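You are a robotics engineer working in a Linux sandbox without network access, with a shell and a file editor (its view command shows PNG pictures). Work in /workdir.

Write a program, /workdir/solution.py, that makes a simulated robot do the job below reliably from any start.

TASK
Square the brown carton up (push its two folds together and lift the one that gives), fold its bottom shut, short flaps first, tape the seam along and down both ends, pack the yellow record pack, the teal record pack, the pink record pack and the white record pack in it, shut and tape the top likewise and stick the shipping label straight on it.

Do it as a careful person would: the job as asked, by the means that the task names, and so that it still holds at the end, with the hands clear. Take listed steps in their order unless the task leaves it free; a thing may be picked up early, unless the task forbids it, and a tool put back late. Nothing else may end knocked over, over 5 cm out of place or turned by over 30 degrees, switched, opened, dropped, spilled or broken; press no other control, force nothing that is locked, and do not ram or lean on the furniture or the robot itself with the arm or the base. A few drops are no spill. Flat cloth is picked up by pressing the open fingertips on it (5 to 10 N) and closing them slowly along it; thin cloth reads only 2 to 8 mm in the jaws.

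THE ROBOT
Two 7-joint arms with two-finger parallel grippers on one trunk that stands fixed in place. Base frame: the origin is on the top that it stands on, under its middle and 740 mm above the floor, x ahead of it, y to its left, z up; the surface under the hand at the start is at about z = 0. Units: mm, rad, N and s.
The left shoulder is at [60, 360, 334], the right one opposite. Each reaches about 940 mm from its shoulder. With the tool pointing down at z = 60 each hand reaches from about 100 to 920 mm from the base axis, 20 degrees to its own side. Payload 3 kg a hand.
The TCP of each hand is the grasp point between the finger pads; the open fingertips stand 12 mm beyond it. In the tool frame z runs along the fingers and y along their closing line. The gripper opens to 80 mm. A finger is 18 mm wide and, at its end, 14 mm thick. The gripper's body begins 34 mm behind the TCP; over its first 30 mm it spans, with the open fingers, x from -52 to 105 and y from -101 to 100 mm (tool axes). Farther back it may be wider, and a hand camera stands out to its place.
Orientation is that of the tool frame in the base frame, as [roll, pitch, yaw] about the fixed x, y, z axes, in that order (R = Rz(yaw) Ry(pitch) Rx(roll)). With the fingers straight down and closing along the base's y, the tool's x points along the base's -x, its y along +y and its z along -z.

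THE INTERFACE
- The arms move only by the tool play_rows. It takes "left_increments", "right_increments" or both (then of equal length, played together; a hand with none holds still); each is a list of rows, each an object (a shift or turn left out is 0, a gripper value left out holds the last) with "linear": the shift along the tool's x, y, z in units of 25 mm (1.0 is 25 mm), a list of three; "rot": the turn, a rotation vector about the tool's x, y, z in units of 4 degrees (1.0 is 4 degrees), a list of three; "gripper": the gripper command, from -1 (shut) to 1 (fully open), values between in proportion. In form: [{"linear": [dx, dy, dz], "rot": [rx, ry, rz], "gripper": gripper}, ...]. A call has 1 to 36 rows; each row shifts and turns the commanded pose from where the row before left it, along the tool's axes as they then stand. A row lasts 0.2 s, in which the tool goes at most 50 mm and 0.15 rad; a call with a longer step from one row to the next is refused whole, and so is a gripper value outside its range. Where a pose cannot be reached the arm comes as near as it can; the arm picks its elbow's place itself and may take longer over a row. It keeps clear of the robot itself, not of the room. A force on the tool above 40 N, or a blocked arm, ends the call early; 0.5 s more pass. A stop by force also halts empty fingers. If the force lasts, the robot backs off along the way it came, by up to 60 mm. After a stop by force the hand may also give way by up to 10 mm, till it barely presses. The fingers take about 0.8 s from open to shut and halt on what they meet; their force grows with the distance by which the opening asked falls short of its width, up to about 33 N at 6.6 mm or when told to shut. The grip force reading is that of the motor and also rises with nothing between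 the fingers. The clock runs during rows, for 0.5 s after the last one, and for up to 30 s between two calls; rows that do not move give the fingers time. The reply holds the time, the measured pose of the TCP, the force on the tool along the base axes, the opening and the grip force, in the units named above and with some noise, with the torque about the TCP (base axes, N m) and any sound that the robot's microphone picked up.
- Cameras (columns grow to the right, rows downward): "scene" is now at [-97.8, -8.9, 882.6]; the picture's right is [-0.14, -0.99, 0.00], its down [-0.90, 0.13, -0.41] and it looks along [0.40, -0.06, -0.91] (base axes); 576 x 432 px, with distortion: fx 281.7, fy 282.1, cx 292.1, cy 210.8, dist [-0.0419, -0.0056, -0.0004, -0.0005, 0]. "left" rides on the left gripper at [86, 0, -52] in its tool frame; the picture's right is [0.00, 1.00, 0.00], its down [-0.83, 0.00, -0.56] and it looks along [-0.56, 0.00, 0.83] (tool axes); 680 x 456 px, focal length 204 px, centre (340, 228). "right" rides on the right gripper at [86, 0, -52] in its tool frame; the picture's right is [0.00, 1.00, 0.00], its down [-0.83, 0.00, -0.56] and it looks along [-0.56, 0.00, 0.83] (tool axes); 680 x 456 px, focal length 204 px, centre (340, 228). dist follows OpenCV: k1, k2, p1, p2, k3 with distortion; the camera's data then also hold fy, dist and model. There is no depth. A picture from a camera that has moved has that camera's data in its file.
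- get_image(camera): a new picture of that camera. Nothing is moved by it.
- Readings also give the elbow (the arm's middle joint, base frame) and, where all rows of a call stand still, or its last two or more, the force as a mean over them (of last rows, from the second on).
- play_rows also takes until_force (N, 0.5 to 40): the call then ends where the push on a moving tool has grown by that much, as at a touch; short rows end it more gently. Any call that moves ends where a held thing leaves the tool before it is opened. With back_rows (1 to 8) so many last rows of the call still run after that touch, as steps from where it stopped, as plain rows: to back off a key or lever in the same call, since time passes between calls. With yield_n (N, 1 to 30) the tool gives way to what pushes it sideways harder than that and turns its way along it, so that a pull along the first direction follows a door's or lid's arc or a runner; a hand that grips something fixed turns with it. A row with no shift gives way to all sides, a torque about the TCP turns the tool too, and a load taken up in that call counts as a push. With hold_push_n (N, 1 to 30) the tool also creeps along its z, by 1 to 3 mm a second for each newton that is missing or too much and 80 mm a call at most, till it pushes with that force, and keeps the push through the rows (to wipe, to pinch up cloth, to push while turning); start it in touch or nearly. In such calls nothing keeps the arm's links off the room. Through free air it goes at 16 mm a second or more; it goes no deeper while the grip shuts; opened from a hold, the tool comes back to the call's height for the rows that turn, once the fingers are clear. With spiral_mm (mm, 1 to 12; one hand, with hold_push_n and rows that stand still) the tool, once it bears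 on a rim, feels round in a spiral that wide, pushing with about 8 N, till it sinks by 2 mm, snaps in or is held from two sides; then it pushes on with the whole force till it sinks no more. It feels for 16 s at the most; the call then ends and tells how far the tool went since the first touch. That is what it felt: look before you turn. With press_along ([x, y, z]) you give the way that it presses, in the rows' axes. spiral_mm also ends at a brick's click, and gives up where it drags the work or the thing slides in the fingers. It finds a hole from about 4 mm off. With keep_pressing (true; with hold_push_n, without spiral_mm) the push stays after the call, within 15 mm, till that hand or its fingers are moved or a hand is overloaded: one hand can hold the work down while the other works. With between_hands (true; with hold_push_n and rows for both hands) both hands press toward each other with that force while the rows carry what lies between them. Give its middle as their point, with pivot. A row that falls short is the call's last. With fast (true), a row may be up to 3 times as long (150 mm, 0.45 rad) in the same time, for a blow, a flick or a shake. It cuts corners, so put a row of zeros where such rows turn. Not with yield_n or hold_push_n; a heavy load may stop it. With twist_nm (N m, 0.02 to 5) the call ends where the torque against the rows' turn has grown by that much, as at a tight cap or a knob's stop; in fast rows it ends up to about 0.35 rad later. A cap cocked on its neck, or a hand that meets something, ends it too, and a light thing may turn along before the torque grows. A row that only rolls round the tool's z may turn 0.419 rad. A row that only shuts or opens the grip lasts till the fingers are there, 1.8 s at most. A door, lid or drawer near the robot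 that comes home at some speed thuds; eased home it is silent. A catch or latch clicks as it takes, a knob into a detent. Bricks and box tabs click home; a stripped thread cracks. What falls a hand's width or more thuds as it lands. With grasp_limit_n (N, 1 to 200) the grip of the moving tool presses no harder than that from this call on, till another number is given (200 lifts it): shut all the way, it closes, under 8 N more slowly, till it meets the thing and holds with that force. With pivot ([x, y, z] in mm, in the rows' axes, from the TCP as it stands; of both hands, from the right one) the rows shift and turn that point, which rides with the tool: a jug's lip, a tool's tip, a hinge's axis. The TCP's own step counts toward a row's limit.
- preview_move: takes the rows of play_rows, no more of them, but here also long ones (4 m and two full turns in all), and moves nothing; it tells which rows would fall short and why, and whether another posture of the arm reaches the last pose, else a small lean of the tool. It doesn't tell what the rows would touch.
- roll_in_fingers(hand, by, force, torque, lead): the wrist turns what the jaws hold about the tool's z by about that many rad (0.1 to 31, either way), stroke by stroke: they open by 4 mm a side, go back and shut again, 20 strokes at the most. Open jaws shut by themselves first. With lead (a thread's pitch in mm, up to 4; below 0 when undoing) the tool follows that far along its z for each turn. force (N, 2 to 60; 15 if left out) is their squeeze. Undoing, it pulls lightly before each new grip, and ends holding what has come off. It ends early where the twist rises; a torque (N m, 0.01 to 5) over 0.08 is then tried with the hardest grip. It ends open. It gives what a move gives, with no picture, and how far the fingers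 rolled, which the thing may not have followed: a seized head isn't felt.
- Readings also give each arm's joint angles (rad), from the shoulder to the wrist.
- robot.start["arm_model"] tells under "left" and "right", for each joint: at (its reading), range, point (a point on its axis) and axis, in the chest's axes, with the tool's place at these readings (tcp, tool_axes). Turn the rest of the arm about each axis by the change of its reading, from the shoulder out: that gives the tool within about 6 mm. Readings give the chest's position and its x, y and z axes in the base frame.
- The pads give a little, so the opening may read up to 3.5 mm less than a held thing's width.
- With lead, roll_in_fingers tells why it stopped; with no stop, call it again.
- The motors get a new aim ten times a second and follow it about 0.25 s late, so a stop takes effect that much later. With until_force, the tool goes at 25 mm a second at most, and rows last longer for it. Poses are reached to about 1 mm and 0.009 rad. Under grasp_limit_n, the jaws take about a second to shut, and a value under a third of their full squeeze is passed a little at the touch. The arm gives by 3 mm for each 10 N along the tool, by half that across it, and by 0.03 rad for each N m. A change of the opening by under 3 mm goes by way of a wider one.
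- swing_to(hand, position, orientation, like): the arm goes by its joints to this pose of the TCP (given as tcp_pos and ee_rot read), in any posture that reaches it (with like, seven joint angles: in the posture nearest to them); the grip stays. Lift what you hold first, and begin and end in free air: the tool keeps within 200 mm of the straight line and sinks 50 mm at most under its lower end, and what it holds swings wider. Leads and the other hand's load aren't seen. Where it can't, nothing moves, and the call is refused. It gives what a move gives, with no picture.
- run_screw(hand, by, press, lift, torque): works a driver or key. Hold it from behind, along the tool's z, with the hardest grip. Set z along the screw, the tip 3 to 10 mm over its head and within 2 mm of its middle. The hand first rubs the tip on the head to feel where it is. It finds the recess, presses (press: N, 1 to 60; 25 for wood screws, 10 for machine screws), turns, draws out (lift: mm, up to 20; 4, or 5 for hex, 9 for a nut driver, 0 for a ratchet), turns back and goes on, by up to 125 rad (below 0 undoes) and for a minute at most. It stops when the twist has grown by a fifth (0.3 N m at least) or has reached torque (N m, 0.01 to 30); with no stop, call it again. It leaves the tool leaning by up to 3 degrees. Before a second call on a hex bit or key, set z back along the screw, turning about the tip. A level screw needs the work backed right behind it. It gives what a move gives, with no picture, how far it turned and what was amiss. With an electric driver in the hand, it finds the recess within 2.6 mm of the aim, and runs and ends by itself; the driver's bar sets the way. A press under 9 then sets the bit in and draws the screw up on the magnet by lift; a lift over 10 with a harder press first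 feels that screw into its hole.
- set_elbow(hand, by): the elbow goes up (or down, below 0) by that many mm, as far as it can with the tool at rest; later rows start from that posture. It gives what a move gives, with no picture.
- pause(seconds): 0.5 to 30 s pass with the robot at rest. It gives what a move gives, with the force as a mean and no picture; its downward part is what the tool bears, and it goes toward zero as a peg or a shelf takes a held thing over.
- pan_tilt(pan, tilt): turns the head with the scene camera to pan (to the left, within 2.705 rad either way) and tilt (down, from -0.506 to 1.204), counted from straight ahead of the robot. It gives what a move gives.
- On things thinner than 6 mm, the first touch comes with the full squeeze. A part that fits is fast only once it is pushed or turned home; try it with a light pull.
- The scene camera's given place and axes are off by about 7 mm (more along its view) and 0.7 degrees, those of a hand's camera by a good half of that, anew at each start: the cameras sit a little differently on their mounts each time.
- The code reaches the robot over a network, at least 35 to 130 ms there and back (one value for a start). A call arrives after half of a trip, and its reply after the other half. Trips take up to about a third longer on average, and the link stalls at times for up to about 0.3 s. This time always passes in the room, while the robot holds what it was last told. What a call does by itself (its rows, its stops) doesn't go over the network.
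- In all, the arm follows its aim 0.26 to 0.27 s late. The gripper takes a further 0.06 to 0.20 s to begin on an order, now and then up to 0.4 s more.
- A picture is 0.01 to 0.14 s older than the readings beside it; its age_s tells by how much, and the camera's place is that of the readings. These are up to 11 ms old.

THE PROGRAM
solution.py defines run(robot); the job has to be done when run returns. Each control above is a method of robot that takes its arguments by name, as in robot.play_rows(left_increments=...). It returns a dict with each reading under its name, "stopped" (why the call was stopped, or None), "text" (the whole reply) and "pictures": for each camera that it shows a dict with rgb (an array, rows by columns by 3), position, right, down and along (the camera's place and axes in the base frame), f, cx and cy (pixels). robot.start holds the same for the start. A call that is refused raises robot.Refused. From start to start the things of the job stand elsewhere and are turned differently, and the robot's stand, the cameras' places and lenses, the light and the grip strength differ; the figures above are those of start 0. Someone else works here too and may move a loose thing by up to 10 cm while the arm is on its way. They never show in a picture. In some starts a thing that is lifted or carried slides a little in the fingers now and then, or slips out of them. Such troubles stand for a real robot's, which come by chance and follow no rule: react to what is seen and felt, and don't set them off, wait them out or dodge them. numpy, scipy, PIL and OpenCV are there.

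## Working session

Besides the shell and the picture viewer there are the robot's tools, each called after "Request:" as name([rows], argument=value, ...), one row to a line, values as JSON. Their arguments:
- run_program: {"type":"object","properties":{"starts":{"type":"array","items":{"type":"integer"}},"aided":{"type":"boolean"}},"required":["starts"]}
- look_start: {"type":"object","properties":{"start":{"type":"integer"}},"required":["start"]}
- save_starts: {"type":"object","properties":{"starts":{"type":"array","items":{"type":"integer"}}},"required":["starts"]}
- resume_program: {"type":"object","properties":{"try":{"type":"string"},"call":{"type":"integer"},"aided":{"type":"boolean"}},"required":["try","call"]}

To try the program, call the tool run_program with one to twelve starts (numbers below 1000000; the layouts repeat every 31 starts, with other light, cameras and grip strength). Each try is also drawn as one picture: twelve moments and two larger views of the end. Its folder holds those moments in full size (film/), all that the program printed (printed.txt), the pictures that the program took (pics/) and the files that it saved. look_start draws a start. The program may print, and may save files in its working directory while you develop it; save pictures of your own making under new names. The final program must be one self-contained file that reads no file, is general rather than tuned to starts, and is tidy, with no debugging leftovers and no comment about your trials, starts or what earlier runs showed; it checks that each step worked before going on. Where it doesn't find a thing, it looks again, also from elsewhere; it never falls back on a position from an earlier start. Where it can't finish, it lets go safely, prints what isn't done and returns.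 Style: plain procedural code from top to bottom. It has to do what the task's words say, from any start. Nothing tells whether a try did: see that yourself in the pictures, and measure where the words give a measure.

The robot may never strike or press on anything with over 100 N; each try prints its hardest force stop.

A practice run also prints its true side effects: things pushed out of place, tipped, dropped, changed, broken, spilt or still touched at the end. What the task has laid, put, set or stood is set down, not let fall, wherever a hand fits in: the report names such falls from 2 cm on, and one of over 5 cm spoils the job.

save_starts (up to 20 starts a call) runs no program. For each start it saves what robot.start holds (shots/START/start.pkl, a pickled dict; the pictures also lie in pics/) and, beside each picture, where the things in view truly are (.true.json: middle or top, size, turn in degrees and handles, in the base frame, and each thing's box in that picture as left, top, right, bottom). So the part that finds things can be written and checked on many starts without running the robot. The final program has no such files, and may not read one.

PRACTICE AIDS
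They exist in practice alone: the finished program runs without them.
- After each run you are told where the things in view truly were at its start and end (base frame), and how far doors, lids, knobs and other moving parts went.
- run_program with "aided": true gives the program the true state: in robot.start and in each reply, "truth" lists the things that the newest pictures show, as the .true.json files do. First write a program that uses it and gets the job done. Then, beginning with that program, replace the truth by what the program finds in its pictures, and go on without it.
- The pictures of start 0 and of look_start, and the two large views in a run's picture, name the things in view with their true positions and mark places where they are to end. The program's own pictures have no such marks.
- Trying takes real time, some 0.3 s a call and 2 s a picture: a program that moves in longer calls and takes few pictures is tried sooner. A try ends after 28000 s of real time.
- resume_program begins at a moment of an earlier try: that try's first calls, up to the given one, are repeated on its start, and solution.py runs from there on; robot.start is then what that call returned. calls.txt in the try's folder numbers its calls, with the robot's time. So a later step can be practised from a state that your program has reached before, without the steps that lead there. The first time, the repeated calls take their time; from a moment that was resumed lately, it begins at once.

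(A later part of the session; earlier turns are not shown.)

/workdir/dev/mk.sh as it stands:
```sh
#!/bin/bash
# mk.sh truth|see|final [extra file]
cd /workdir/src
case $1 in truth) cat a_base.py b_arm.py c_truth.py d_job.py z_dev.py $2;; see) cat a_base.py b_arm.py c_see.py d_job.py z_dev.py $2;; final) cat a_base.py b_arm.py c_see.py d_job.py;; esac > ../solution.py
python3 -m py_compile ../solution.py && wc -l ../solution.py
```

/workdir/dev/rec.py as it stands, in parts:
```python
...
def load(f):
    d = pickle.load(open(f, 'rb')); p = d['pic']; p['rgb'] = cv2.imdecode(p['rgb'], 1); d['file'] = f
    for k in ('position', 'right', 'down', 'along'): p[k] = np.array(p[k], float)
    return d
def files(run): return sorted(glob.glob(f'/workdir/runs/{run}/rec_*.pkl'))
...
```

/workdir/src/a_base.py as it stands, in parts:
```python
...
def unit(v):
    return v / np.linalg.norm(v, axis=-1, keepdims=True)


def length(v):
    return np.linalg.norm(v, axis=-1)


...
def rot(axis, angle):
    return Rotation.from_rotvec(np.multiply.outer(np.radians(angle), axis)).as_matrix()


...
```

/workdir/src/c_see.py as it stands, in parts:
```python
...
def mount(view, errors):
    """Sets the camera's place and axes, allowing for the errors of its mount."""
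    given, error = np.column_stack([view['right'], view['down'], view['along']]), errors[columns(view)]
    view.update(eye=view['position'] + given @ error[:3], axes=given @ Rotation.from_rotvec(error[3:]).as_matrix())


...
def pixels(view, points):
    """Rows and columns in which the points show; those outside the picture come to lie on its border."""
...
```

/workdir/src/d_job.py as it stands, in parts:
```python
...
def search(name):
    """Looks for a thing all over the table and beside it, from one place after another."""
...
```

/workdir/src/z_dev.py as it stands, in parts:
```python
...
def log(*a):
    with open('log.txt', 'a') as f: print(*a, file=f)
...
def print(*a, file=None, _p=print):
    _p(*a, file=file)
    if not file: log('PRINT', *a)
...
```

View /workdir/runs/078_start157/film.png

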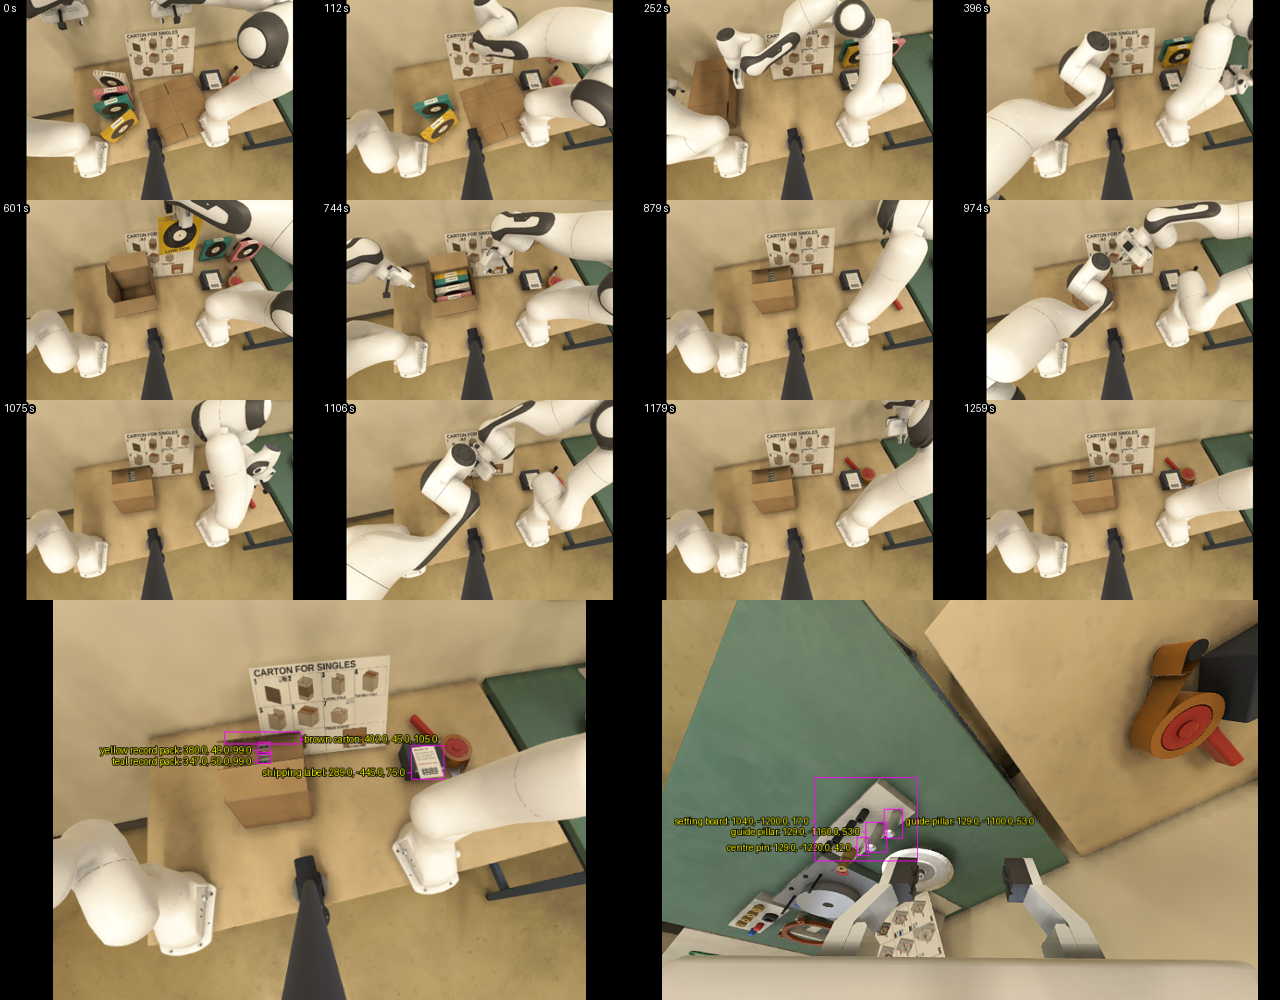

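```bash
cd /workdir; cat > dev/lifts.py <<'EOF'
import glob,re,sys,collections
tot=collections.Counter()
for f in sorted(glob.glob('/workdir/runs/%s/log.txt'%(sys.argv[1] if len(sys.argv)>1 else '0[67]*'))):
    run=f.split('/')[-2]
    if run[:3] in('074','077','071','076'): continue
    L=open(f).read().split('\n'); out=[]
    for i,l in enumerate(L):
        m=re.match(r'#\d+ (\d+) (\S*take_gun/grasp) r\((.*?)\) F\((.*?)\) w(\d+)',l)
        if not m: continue
        kind='T' if 'tape/' in m[2] else 'c'
        z=int(m[3].split(',')[2]); res=''
        for l2 in L[i+1:]:
            if 'left the tool' in l2 and l2.startswith('#'):
                res='SLIP@%ds'%(int(l2.split()[1])-int(m[1])); break
            if 'let_go' in l2: break
        nxt=re.search(r'F\((.*?)\) w(\d+)',L[i+1])
        out.append('%s%d'%(kind,z)+('['+res+' '+nxt[0]+']' if res and nxt else res))
        tot[kind,z>=33,bool(res)]+=1
    if any('SLIP' in o for o in out): print(run,*out)
print(sorted(tot.items()))
EOF
python3 dev/lifts.py; cat /tmp/all.txt | head -40
```

```text
070_start117 T36 T36 c36[SLIP@6s F(0,0,-3) w22]
070_start57 T36[SLIP@19s F(0,0,-4) w22]
070_start61 T36 T35[SLIP@6s F(1,0,-5) w22]
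075_start133 c31 T36[SLIP@4s F(0,0,-1) w0] c30 T36[SLIP@4s F(0,0,-1) w0] T36 T36 c30
078_start157 T36 T36[SLIP@7s F(-1,0,0) w23] c29 T36[SLIP@8s F(1,0,-4) w22] c30 T36[SLIP@19s F(0,-1,-5) w22]
[(('T', True, False), 98), (('T', True, True), 7), (('c', False, False), 32), (('c', True, False), 16), (('c', True, True), 1)]
```

```bash
cd /workdir; cat > /tmp/gf.py <<'EOF'
import glob,pickle,re,numpy as np
for d in sorted(glob.glob('/workdir/runs/07[058]_*')+glob.glob('/workdir/runs/06[67]_*')):
    log=open(d+'/log.txt').read()
    ns=[int(m) for m in re.findall(r'see#(\d+) gun',log)]
    out=[]
    for n in sorted(set(ns)):
        try: r=pickle.load(open(d+'/rec_%03d.pkl'%n,'rb'))
        except Exception as e: continue
        if 'see_held' in r['tag']:
            out.append('%s %.1fN w%.1f'%('T' if 'tape' in r['tag'] else 'c',r['r']['right_grasp_force'],r['r']['right_width']))
    print(d[-12:],'SLIP' if 'left the tool' in log else '    ',' | '.join(out[:5]))
EOF
python3 /tmp/gf.py; cat /tmp/o1.txt /tmp/o2.txt | cut -c1-200 | head -40; ps aux | grep off2 | head
```

```text
/066_start32      T 35.1N w21.9 | c 35.2N w22.0 | T 35.3N w21.9 | c 35.5N w21.9
/066_start35      
/066_start38      
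/066_start41      T 23.6N w21.8 | c 23.9N w21.9 | T 24.6N w21.9 | c 24.0N w21.9
/066_start45      T 21.3N w22.1 | c 21.0N w22.1 | T 20.8N w22.0 | c 21.1N w21.9
/066_start46      T 38.1N w22.2 | c 38.0N w22.2 | T 37.9N w21.8 | c 37.8N w22.1
/066_start48      T 33.7N w21.8 | c 34.0N w21.6 | T 34.2N w22.1 | c 34.1N w21.9
/066_start56      T 41.1N w22.0 | c 40.4N w22.0 | T 40.3N w22.0 | c 40.1N w21.9
/067_start62      T 23.7N w21.9 | c 23.6N w22.2 | T 24.1N w21.7 | c 24.0N w22.1 | c 24.2N w21.8
/067_start64      T 42.9N w22.0 | c 43.0N w22.0 | T 42.4N w21.8 | c 43.4N w21.9 | c 43.0N w21.8
/067_start66      T 42.8N w22.0 | c 42.7N w22.0 | T 43.3N w22.0 | c 43.5N w21.9 | c 42.6N w22.0
/067_start69      
/067_start73      T 39.0N w21.8 | c 39.3N w21.9 | T 39.1N w22.1 | c 39.2N w22.1 | c 39.1N w22.2
/067_start74      T 26.4N w22.0 | c 26.1N w21.9
/067_start75      T 40.5N w22.2 | c 39.9N w22.2 | T 39.4N w21.8 | c 40.1N w21.9
/067_start78      T 28.9N w21.9 | c 28.8N w22.0 | T 29.1N w22.1 | c 28.7N w22.0 | c 29.4N w21.7
/067_start80      T 44.6N w22.0 | c 44.0N w21.9 | T 44.6N w21.8 | c 43.9N w21.8 | c 43.6N w21.8
/067_start82      
/067_start85      T 38.4N w22.2 | c 38.0N w22.2 | T 37.6N w21.8 | c 38.1N w21.9 | c 38.0N w21.7
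/067_start87      T 38.3N w21.8 | c 37.6N w21.9 | T 37.6N w22.0 | c 37.7N w21.8 | c 38.0N w21.7
070_start100      T 44.8N w21.8 | c 44.8N w21.8 | T 45.0N w21.6 | c 45.3N w21.6
070_start106      T 38.4N w22.0 | c 39.3N w22.0 | T 39.3N w22.0 | c 39.2N w22.1 | c 38.9N w21.9
070_start111      T 40.8N w22.0 | c 41.0N w22.0 | T 41.2N w22.0 | c 41.0N w21.7 | c 41.1N w21.7
070_start113      T 33.9N w21.9 | c 33.9N w22.1
070_start115      T 28.6N w22.1 | c 28.7N w22.0 | T 29.0N w21.7 | c 29.1N w22.0 | c 29.1N w21.9
070_start117 SLIP T 24.1N w21.7 | c 23.8N w22.1 | T 23.6N w21.9 | c 24.1N w22.0
/070_start57 SLIP T 30.6N w21.8
/070_start58      T 39.2N w21.7 | c 38.7N w21.7 | T 38.7N w21.9 | c 39.0N w22.2 | c 38.3N w21.8
/070_start59      T 34.8N w21.8 | c 34.8N w21.9 | T 34.6N w21.8 | c 34.9N w22.0 | c 34.7N w21.9
/070_start60      T 43.2N w21.8 | c 42.6N w21.8 | T 43.1N w21.9 | c 42.9N w22.0 | c 43.1N w22.0
/070_start61 SLIP T 35.8N w22.0 | c 35.9N w22.1
/070_start74      T 26.0N w22.0 | c 25.8N w21.8 | T 25.4N w22.0 | c 26.1N w21.8 | c 26.4N w22.0
075_start125      T 33.1N w21.9 | c 32.7N w21.8 | T 33.2N w21.9 | c 32.8N w21.9 | c 33.2N w22.0
075_start131      T 36.9N w21.9 | c 37.4N w21.8 | T 36.4N w22.0 | c 36.6N w22.1 | c 37.2N w21.9
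075_start133 SLIP c 35.1N w22.0 | c 34.9N w21.8 | T 34.9N w22.0 | c 35.1N w22.0 | T 35.0N w22.0
075_start136      T 33.9N w21.9 | c 34.0N w21.9 | T 33.4N w22.0 | c 33.7N w22.1 | c 33.9N w22.1
075_start137      T 22.0N w22.1 | c 22.5N w21.9 | T 21.9N w22.1 | c 21.6N w21.8 | c 21.7N w22.2
075_start138      c 34.5N w21.9 | T 34.4N w21.7 | c 34.9N w22.2 | T 35.0N w21.7 | c 34.9N w22.1
075_start140      T 44.1N w21.9 | c 43.7N w21.9 | T 44.2N w21.8 | c 44.1N w21.7 | c 44.0N w22.0
075_start142      c 32.5N w21.8 | T 33.0N w21.7 | c 33.0N w21.8 | T 32.7N w22.2 | c 33.2N w22.1
075_start143      c 22.4N w22.1 | T 23.2N w22.0 | c 22.7N w22.1 | T 22.9N w22.2 | c 22.5N w22.1
075_start144      c 23.3N w22.0 | T 23.2N w21.8 | c 22.9N w22.1 | T 23.7N w22.0 | c 23.5N w22.0
075_start145      c 34.0N w21.9 | T 33.6N w21.8 | c 33.9N w21.7 | T 34.2N w21.6 | c 33.8N w22.1
075_start146      T 25.6N w21.9 | c 26.2N w22.0 | T 26.1N w21.7 | c 26.1N w21.9 | c 25.6N w21.8
078_start155      T 41.3N w21.8 | c 40.6N w21.8 | T 41.1N w21.9 | c 41.4N w21.7 | c 40.6N w22.0
078_start157 SLIP T 38.0N w21.9 | c 37.7N w21.7 | c 37.8N w22.0 | c 37.3N w22.0
078_start158      T 40.7N w21.8 | c 41.0N w21.8 | T 40.9N w22.1 | c 41.2N w21.8 | c 40.8N w22.0
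078_start159      T 45.3N w21.8 | c 45.1N w21.8 | T 45.1N w21.8 | c 44.8N w21.8 | c 45.3N w21.5
078_start160      T 27.0N w21.8 | c 26.9N w21.8 | T 26.6N w21.6 | c 27.0N w21.8 | c 26.9N w21.9
078_start161      T 22.3N w21.9 | c 22.1N w22.0 | T 22.2N w21.7 | c 21.9N w22.0 | c 21.8N w22.0
078_start163      T 36.0N w21.9 | c 36.0N w21.7 | T 36.3N w22.3 | c 36.5N w21.8 | c 35.9N w21.8
078_start164      c 44.1N w21.6 | T 43.8N w22.0 | c 44.0N w22.0 | T 43.8N w21.9 | c 43.8N w21.9
078_start165      T 27.7N w21.9 | c 27.9N w22.0 | T 27.8N w22.0 | c 28.3N w21.8 | c 28.6N w22.0
078_start166      T 31.9N w21.9 | c 31.5N w22.0 | T 32.4N w22.1 | c 32.1N w22.1 | c 31.9N w22.0
078_start170      T 32.6N w22.0 | c 31.7N w21.7 | T 31.9N w22.0 | c 32.1N w21.9 | c 32.3N w22.0
078_start172      T 40.1N w21.8 | c 40.2N w21.8 | T 40.4N w22.4 | c 40.4N w21.8 | c 39.9N w21.9
0 t1044 cpu410 put_gun_handy/lay_gun/hop:c0.84 | shut.over:r-leaflet=4 shut.hold:r-leaflet=4
7 t1060 cpu202 stand_up/carry/hop_both:c1.48 put_gun_handy/lay_gun/hop:c0.87 shut/hop_both:c1.03 lay_label/hop_both:c0.83 | stand_up:r-leaflet=6 shut.over:r-leaflet=2 shut.hold:r-leaflet=2 shut.out:r-
9 t1038 cpu93 lay_label/hop_both:c0.81 |
11 t1005 cpu82 | shut.over:r-leaflet=4 shut.hold:r-leaflet=4 shut.out:r-leaflet=5 shut.brace:r-leaflet=6 shut.rise:r-leaflet=5
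14 t1052 cpu177 lay_label/hop_both:c0.82 |
15 t991 cpu114 | take_label:r-gun=2
16 t428 cpu99 STOP 8 no posture of the arms reaches there |
21 t1013 cpu87 | shut.over:r-leaflet=5 shut.hold:r-leaflet=6 shut.out:r-leaflet=6 shut.rise:r-leaflet=6
23 t997 cpu64 take_label/hop:c1.50 | take_label:r-gun=0
24 t1013 cpu81 | turn_over:r-feeder=5 splay:r-feeder=5
agent    16094  0.0  0.0   4320  2628 ?        S    00:52   0:00 grep off2
```

```bash
cd /workdir; ls runs/078_start155/film | head -20; grep -n "see#\|share#" runs/078_start155/log.txt | tail -32 | cut -c1-120; cat dev/show.py; cat dev/mkres.py
```

```text
00_0s.png
01_91s.png
02_152s.png
03_251s.png
04_392s.png
05_569s.png
06_639s.png
07_748s.png
08_851s.png
09_1002s.png
10_1043s.png
11_1125s.png
248:    see#368 white [289.  62.] -90 sh28 [-0.  1.  0.]
254:    see#375 carton [306.  49.] -90 sh33 [ -0.  -1.  -0.  -0.   0. -72. -71.]
255:    share#375 white 0.54
256:    share#375 white 0.67
257:    see#382 carton [307.  50.] -91 sh36 [  1.   1.  -0.  -0.  -0. -72. -69.]
261:    see#388 carton [307.  50.] -90 sh37 [  0.  -0.   0.  -1.  49. -72. -69.]
268:    see#397 carton [307.  50.] -91 sh40 [ -0.   0.  -0.  -1.  86. -72.  24.]
274:    see#405 carton [314.  51.] -91 sh35 [ 8.  1. -0. -0. 87. 25. 23.]
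276:    see#409 carton [310.  50.] -93 sh38 [-5. -1. -2. -0. 90. 25. 91.]
280:    see#415 carton [309.  50.] -93 sh38 [-1. -0. -0.  0. 90. 91. 91.]
283:    see#421 gun [ 152. -583.] 10 sh67 [-1. -0.  0.]
290:    see#438 gun [327. 217.] 76 sh42 [ 0. -1. -0.]
291:    see#438 gun [326. 217.] 59 sh40 [-1. -0. -1.]
307:    see#458 carton [312.  50.] -94 sh38 [ 2. -0. -0. -0. 90. 90. 90.]
308:    share#458 orange 1.00
309:    see#464 gun [ 427. -772.] -0 sh46 [ 0.  0. -0.]
310:    see#464 gun [ 427. -772.] -0 sh47 [-0.  0. -0.]
315:    see#469 gun [ 469. -756.] -0 sh65 [ 0. -1. -0.]
316:    see#475 feeder [ 386. -483.] 156 sh50 [ 1.  0. -0.]
318:    see#477 feeder [ 385. -485.] 157 sh55 [-0. -1.  1.]
324:    share#483 slate 0.91
325:    share#484 white 0.00
327:    see#492 carton [309.  50.] -94 sh32 [-2.  0.  0. -0. 90. 91. 90.]
330:    see#497 label [355.  47.] -95 sh44 [-1. -0. -1.  1.  1.  4.]
344:    see#516 carton [310.  50.] -94 sh34 [ 0. -0.  0. -1. 90. 90. 90.]
345:    see#516 label [356.  48.] -94 sh29 [-1.  1. -1.  0. -0.  0.]
363:    see#535 carton [320.  63.] -87 sh34 [10. 13.  6. -0. 90. 90. 90.]
364:    see#535 label [365.  66.] -88 sh32 [-1.  0. -1.  0. -0.  0.]
366:    see#540 gun [ 469. -756.] -0 sh54 [ 0.  0. -0.]
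373:    see#550 gun [ 115. -607.] 10 sh51 [-0.  0. -0.]
374:    see#550 gun [ 115. -607.] 10 sh52 [-0. -0.  0.]
379:    see#555 gun [ 153. -583.] 10 sh57 [-0. -1. -0.]
import sys; from rec import *
cols, sc = int(sys.argv[1]), float(sys.argv[2]); ims = []
for a in sys.argv[3:]:
    if 'start' in a: run = a; continue
    import glob; f = min(glob.glob(f'/workdir/runs/{run}/rec_*.pkl'), key=lambda f: abs(int(f[-7:-4]) - int(a) - .1)); a = f[-7:-4]; d = load(f); im = np.zeros((456, 680, 3), 'u1'); r = d['pic']['rgb'][:, :, ::-1]; im[:r.shape[0], :r.shape[1]] = r
    im = cv2.resize(im, None, fx=sc, fy=sc, interpolation=cv2.INTER_AREA if sc < 1 else cv2.INTER_CUBIC); cv2.putText(im, a + d['cam'][0] + ' ' + d['tag'], (3, 12), 0, .4, (255, 0, 0)); ims.append(im)
ims += [ims[0] * 0] * (-len(ims) % cols); cv2.imwrite('/tmp/m.png', np.vstack([np.hstack(ims[k:k + cols]) for k in range(0, len(ims), cols)]))
"""mkres.py RUN N file: builds solution.py that restores the state of the last look before call N and runs experiment() from file"""
import sys,glob,pickle,base64,zlib,os
run,n,f=sys.argv[1],int(sys.argv[2]),sys.argv[3]
r=pickle.load(open([x for x in sorted(glob.glob(f'/workdir/runs/{run}/rec_*.pkl')) if int(x[-7:-4])<=n][-1],'rb'))
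blob=base64.b64encode(zlib.compress(pickle.dumps({k:r[k] for k in ('state','things','places','mounts','load','aim')})))
open('/tmp/extra.py','w').write(f'''
import base64,zlib
def run(robot):
    r=pickle.loads(zlib.decompress(base64.b64decode({blob!r})))
    for d, k in ((STATE, 'state'), (THINGS, 'things'), (PLACES, 'places'), (MOUNTS, 'mounts'), (LOAD, 'load'), (AIM, 'aim')): d.update(r[k])
    STATE.update(robot=robot, readings=robot.start); DEV['n']={n}
    if 'left_tcp_pos' not in robot.start: command('pause', seconds=0.5)
    try: experiment(robot)
    except Exception: log(traceback.format_exc()[-900:])
    look(SCENE)
'''+open(f).read())
os.system('/workdir/dev/mk.sh see /tmp/extra.py')
```

View /workdir/runs/078_start155/film.png

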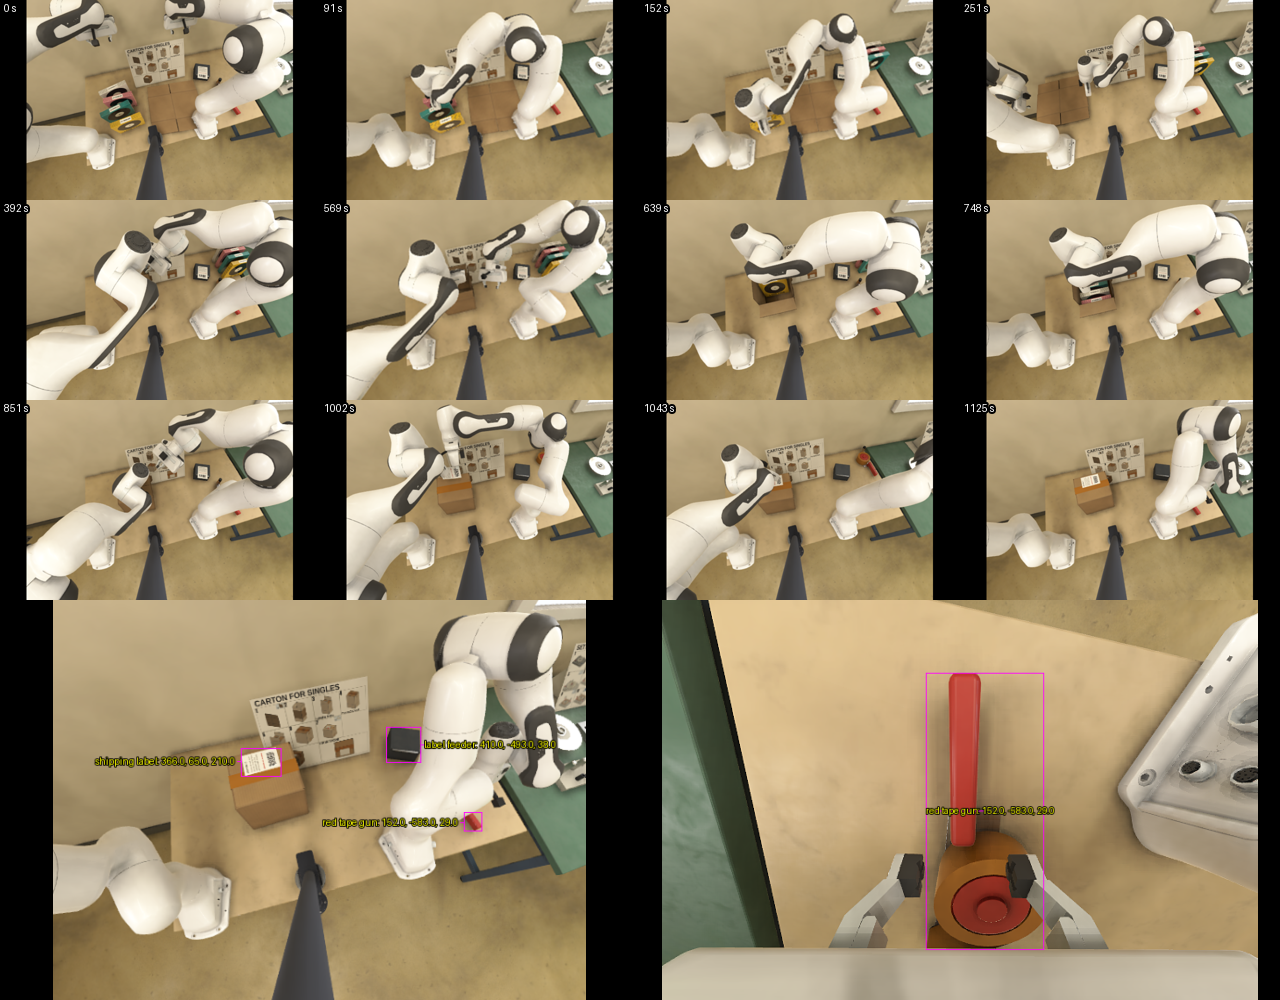

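```bash
cd /workdir/dev; python3 show.py 3 0.62 078_start155 457 490 491 514 533 483
```

```text
(no output)
```

View /tmp/m.png

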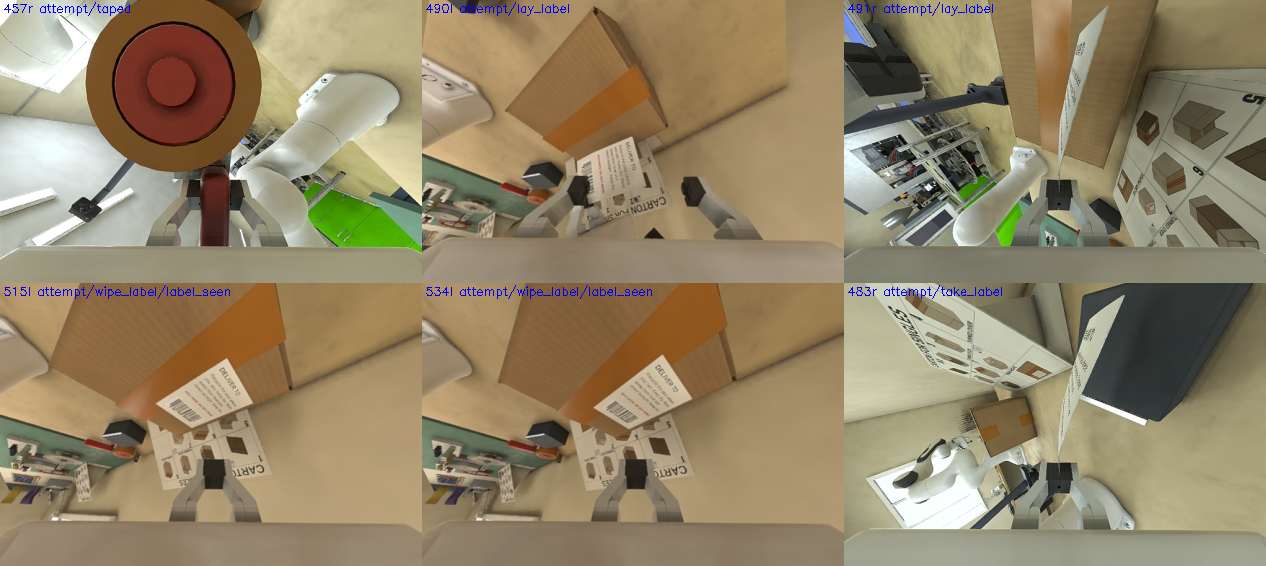

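```bash
cd /workdir/dev; cat ev.py | head -40; cat rec.py; cat /tmp/all.txt | cut -c1-330
```

```text
import sys, pickle, json, time, types, glob, os
import rec
src = lambda *n: '\n'.join(open('/workdir/src/%s.py' % k).read() for k in n)
open('/tmp/evsrc%d.py' % os.getpid(), 'w').write(src('a_base', 'b_arm', 'c_see', 'd_job'))
exec(compile(src('a_base', 'b_arm', 'c_see', 'd_job'), '/tmp/evsrc%d.py' % os.getpid(), 'exec'))
z = open('/workdir/src/z_dev.py').read(); exec(z[z.index('def true_upright'):z.index('def dev_look')])
np.set_printoptions(legacy="1.25", precision=1, suppress=True, linewidth=200)
M0 = dict(MOUNTS)
def begin(s):
    d = pickle.load(open(f'/workdir/shots/{s}/start.pkl', 'rb')); STATE.clear(); THINGS.clear(); LOAD.clear(); MOUNTS.update(M0)
    STATE.update(robot=types.SimpleNamespace(start=d), readings=d); T = {}
    for c in CAMERAS: T.update({t['name']: t for t in json.load(open(f'/workdir/shots/{s}/pics/000_{c}.true.json'))['things']})
    return d, T
def draw(view, parts, pose, im=None, reach=5):
    im = view['rgb'][:, :, ::-1].copy() if im is None else im
    edges = placed(np.vstack([e for e, _ in parts]), pose); ch, out, off, cl, _ = matches(view, edges, [moved_box(b, pose) for _, b in parts if b], reach)
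    for r, c, k in zip(*pixels(view, edges[ch, 0]), cl): cv2.circle(im, (int(c), int(r)), 1, (0, 255, 0) if k > .5 else (0, 255, 255) if k > .25 else (255, 0, 255), -1)
    return im
def masked(view):
    im = view['rgb'][:, :, ::-1].copy(); m = np.repeat(np.repeat(np.isfinite(view['past robot']), 4, 0), 4, 1); im[m] = im[m] * (1, .75, .6); return im
def montage(ims, cols, sc=1, f='/tmp/m.png'):
    out = []
    for r in ims:
        im = np.zeros((456, 680, 3), 'u1'); im[:r.shape[0], :r.shape[1]] = r; out.append(cv2.resize(im[:400], None, fx=sc, fy=sc, interpolation=cv2.INTER_AREA))
    out += [out[0] * 0] * (-len(out) % cols); cv2.imwrite(f, np.vstack([np.hstack(out[k:k + cols]) for k in range(0, len(out), cols)]))
def survey_views(run):
    d, T = begin(int(run.split('start')[1]))
    for c in (L, R): see_fingers(prepared(c, d['pictures'][c]))
    V = [prepared(c, d['pictures'][c]) for c in CAMERAS]
    for f in rec.files(run)[:3]:
        r = rec.load(f); STATE['readings'] = r['r']; V.append(prepared(r['cam'], r['pic'])); T.update(r['truth'])
    return V, T
def tpose(t, z=0, dy=0): return vec(*t['centre'][:2], z), rot(Z, t['yaw'] + dy)
def fit_at(name, shape, views, pose, own=(), sp=(.5, .5, .3), leeway=8):
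    for view in views:
        mount(view, MOUNTS['error']); view['free'] = np.minimum(view['past robot'], first_hit(view['eye'], view['rays'], [b for n, b in THINGS.items() if n != name]))
    e, s = np.reshape(own, (-1, 2)).T
    return fit(shape, lambda v: (pose[0] + vec(*v[:2], 0), rot(Z, v[2]) @ pose[1]), np.hstack([0, 0, 0, e]), (*sp, *s), views, leeway)
def colour_samples(C, views, parts, pose):
    for view in views:
import pickle, glob, cv2, numpy as np
def load(f):
    d = pickle.load(open(f, 'rb')); p = d['pic']; p['rgb'] = cv2.imdecode(p['rgb'], 1); d['file'] = f
    for k in ('position', 'right', 'down', 'along'): p[k] = np.array(p[k], float)
    return d
def files(run): return sorted(glob.glob(f'/workdir/runs/{run}/rec_*.pkl'))
def index(run): return [(f[-7:-4], *[pickle.load(open(f, 'rb'))[k] for k in ('cam', 'tag')]) for f in files(run)]
```

```bash
cd /workdir/dev; sed -n 40,80p ev.py; cat > /tmp/t.py <<'EOF'
exec(open('ev.py').read())
best=[]
for f in rec.files('078_start155'):
    r=pickle.load(open(f,'rb'))
    if r['cam']=='scene' or 'leaflet' not in r['places']: continue
    p=np.array(r['pic']['position']); m,ax=r['places']['leaflet']
    c=m+135*Z
    d=c-p
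    if unit(d)@np.array(r['pic']['along'])>.6: best.append((length(d),f))
best.sort()
ims=[]
for _,f in best[:12]:
    r=rec.load(f); v=dict(r['pic'],camera=r['cam']); mount(v,r['mounts']['error']); m,ax=r['places']['leaflet']
    A=ax@rot(X,-30)
    g=np.stack(np.meshgrid(np.arange(-210,210,1.),[0],np.arange(150,-150,-1.),indexing='ij'),-1)[:,0].swapaxes(0,1)
    P=m+135*Z+g@A.T
    im=v['rgb'][pixels(v,P)][:,:,::-1].copy(); cv2.putText(im,f[-7:-4],(3,14),0,.5,(255,0,0)); ims.append(im)
cv2.imwrite('/tmp/m.png',np.vstack([np.hstack(ims[k:k+3]) for k in (0,3)]))
EOF
OMP_NUM_THREADS=1 python3 - < /tmp/t.py
```

```text
    for view in views:
        edges = placed(np.vstack([e for e, _ in parts]), pose); ch, out, off, cl, pitch = matches(view, edges, [moved_box(b, pose) for _, b in parts if b], 5)
        seen = shown(view, edges[ch, 0] - 3 * pitch[:, None] * out, 1.2 * pitch)
        for c, s in zip(edges[ch, 4], seen): C.setdefault(next(n for n in COLOURS if np.allclose(COLOURS[n][0], c)), []).append(s)
def colour_report(C):
    for n, a in C.items(): print(n, len(a), *[np.percentile(np.array(a)[:, k], (10, 50, 90)).round(2).tolist() for k in range(3)])
def restore_rec(f):
    r = rec.load(f)
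    for d, k in ((STATE, 'state'), (THINGS, 'things'), (PLACES, 'places'), (MOUNTS, 'mounts'), (LOAD, 'load'), (AIM, 'aim')): d.clear(); d.update(r[k])
    STATE['readings'] = r['r']; return r, prepared(r['cam'], r['pic'])
def tagged(pattern, tag):
    idx = pickle.load(open('/tmp/tags.pkl', 'rb')) if os.path.exists('/tmp/tags.pkl') else {}; F = sorted(glob.glob(f'/workdir/runs/{pattern}/rec_*.pkl'))
    if any(f not in idx for f in F): idx.update({f: pickle.load(open(f, 'rb'))['tag'] for f in F if f not in idx}); pickle.dump(idx, open('/tmp/tags.pkl', 'wb'))
    return [f for f in F if re.search(tag, idx[f])]
```

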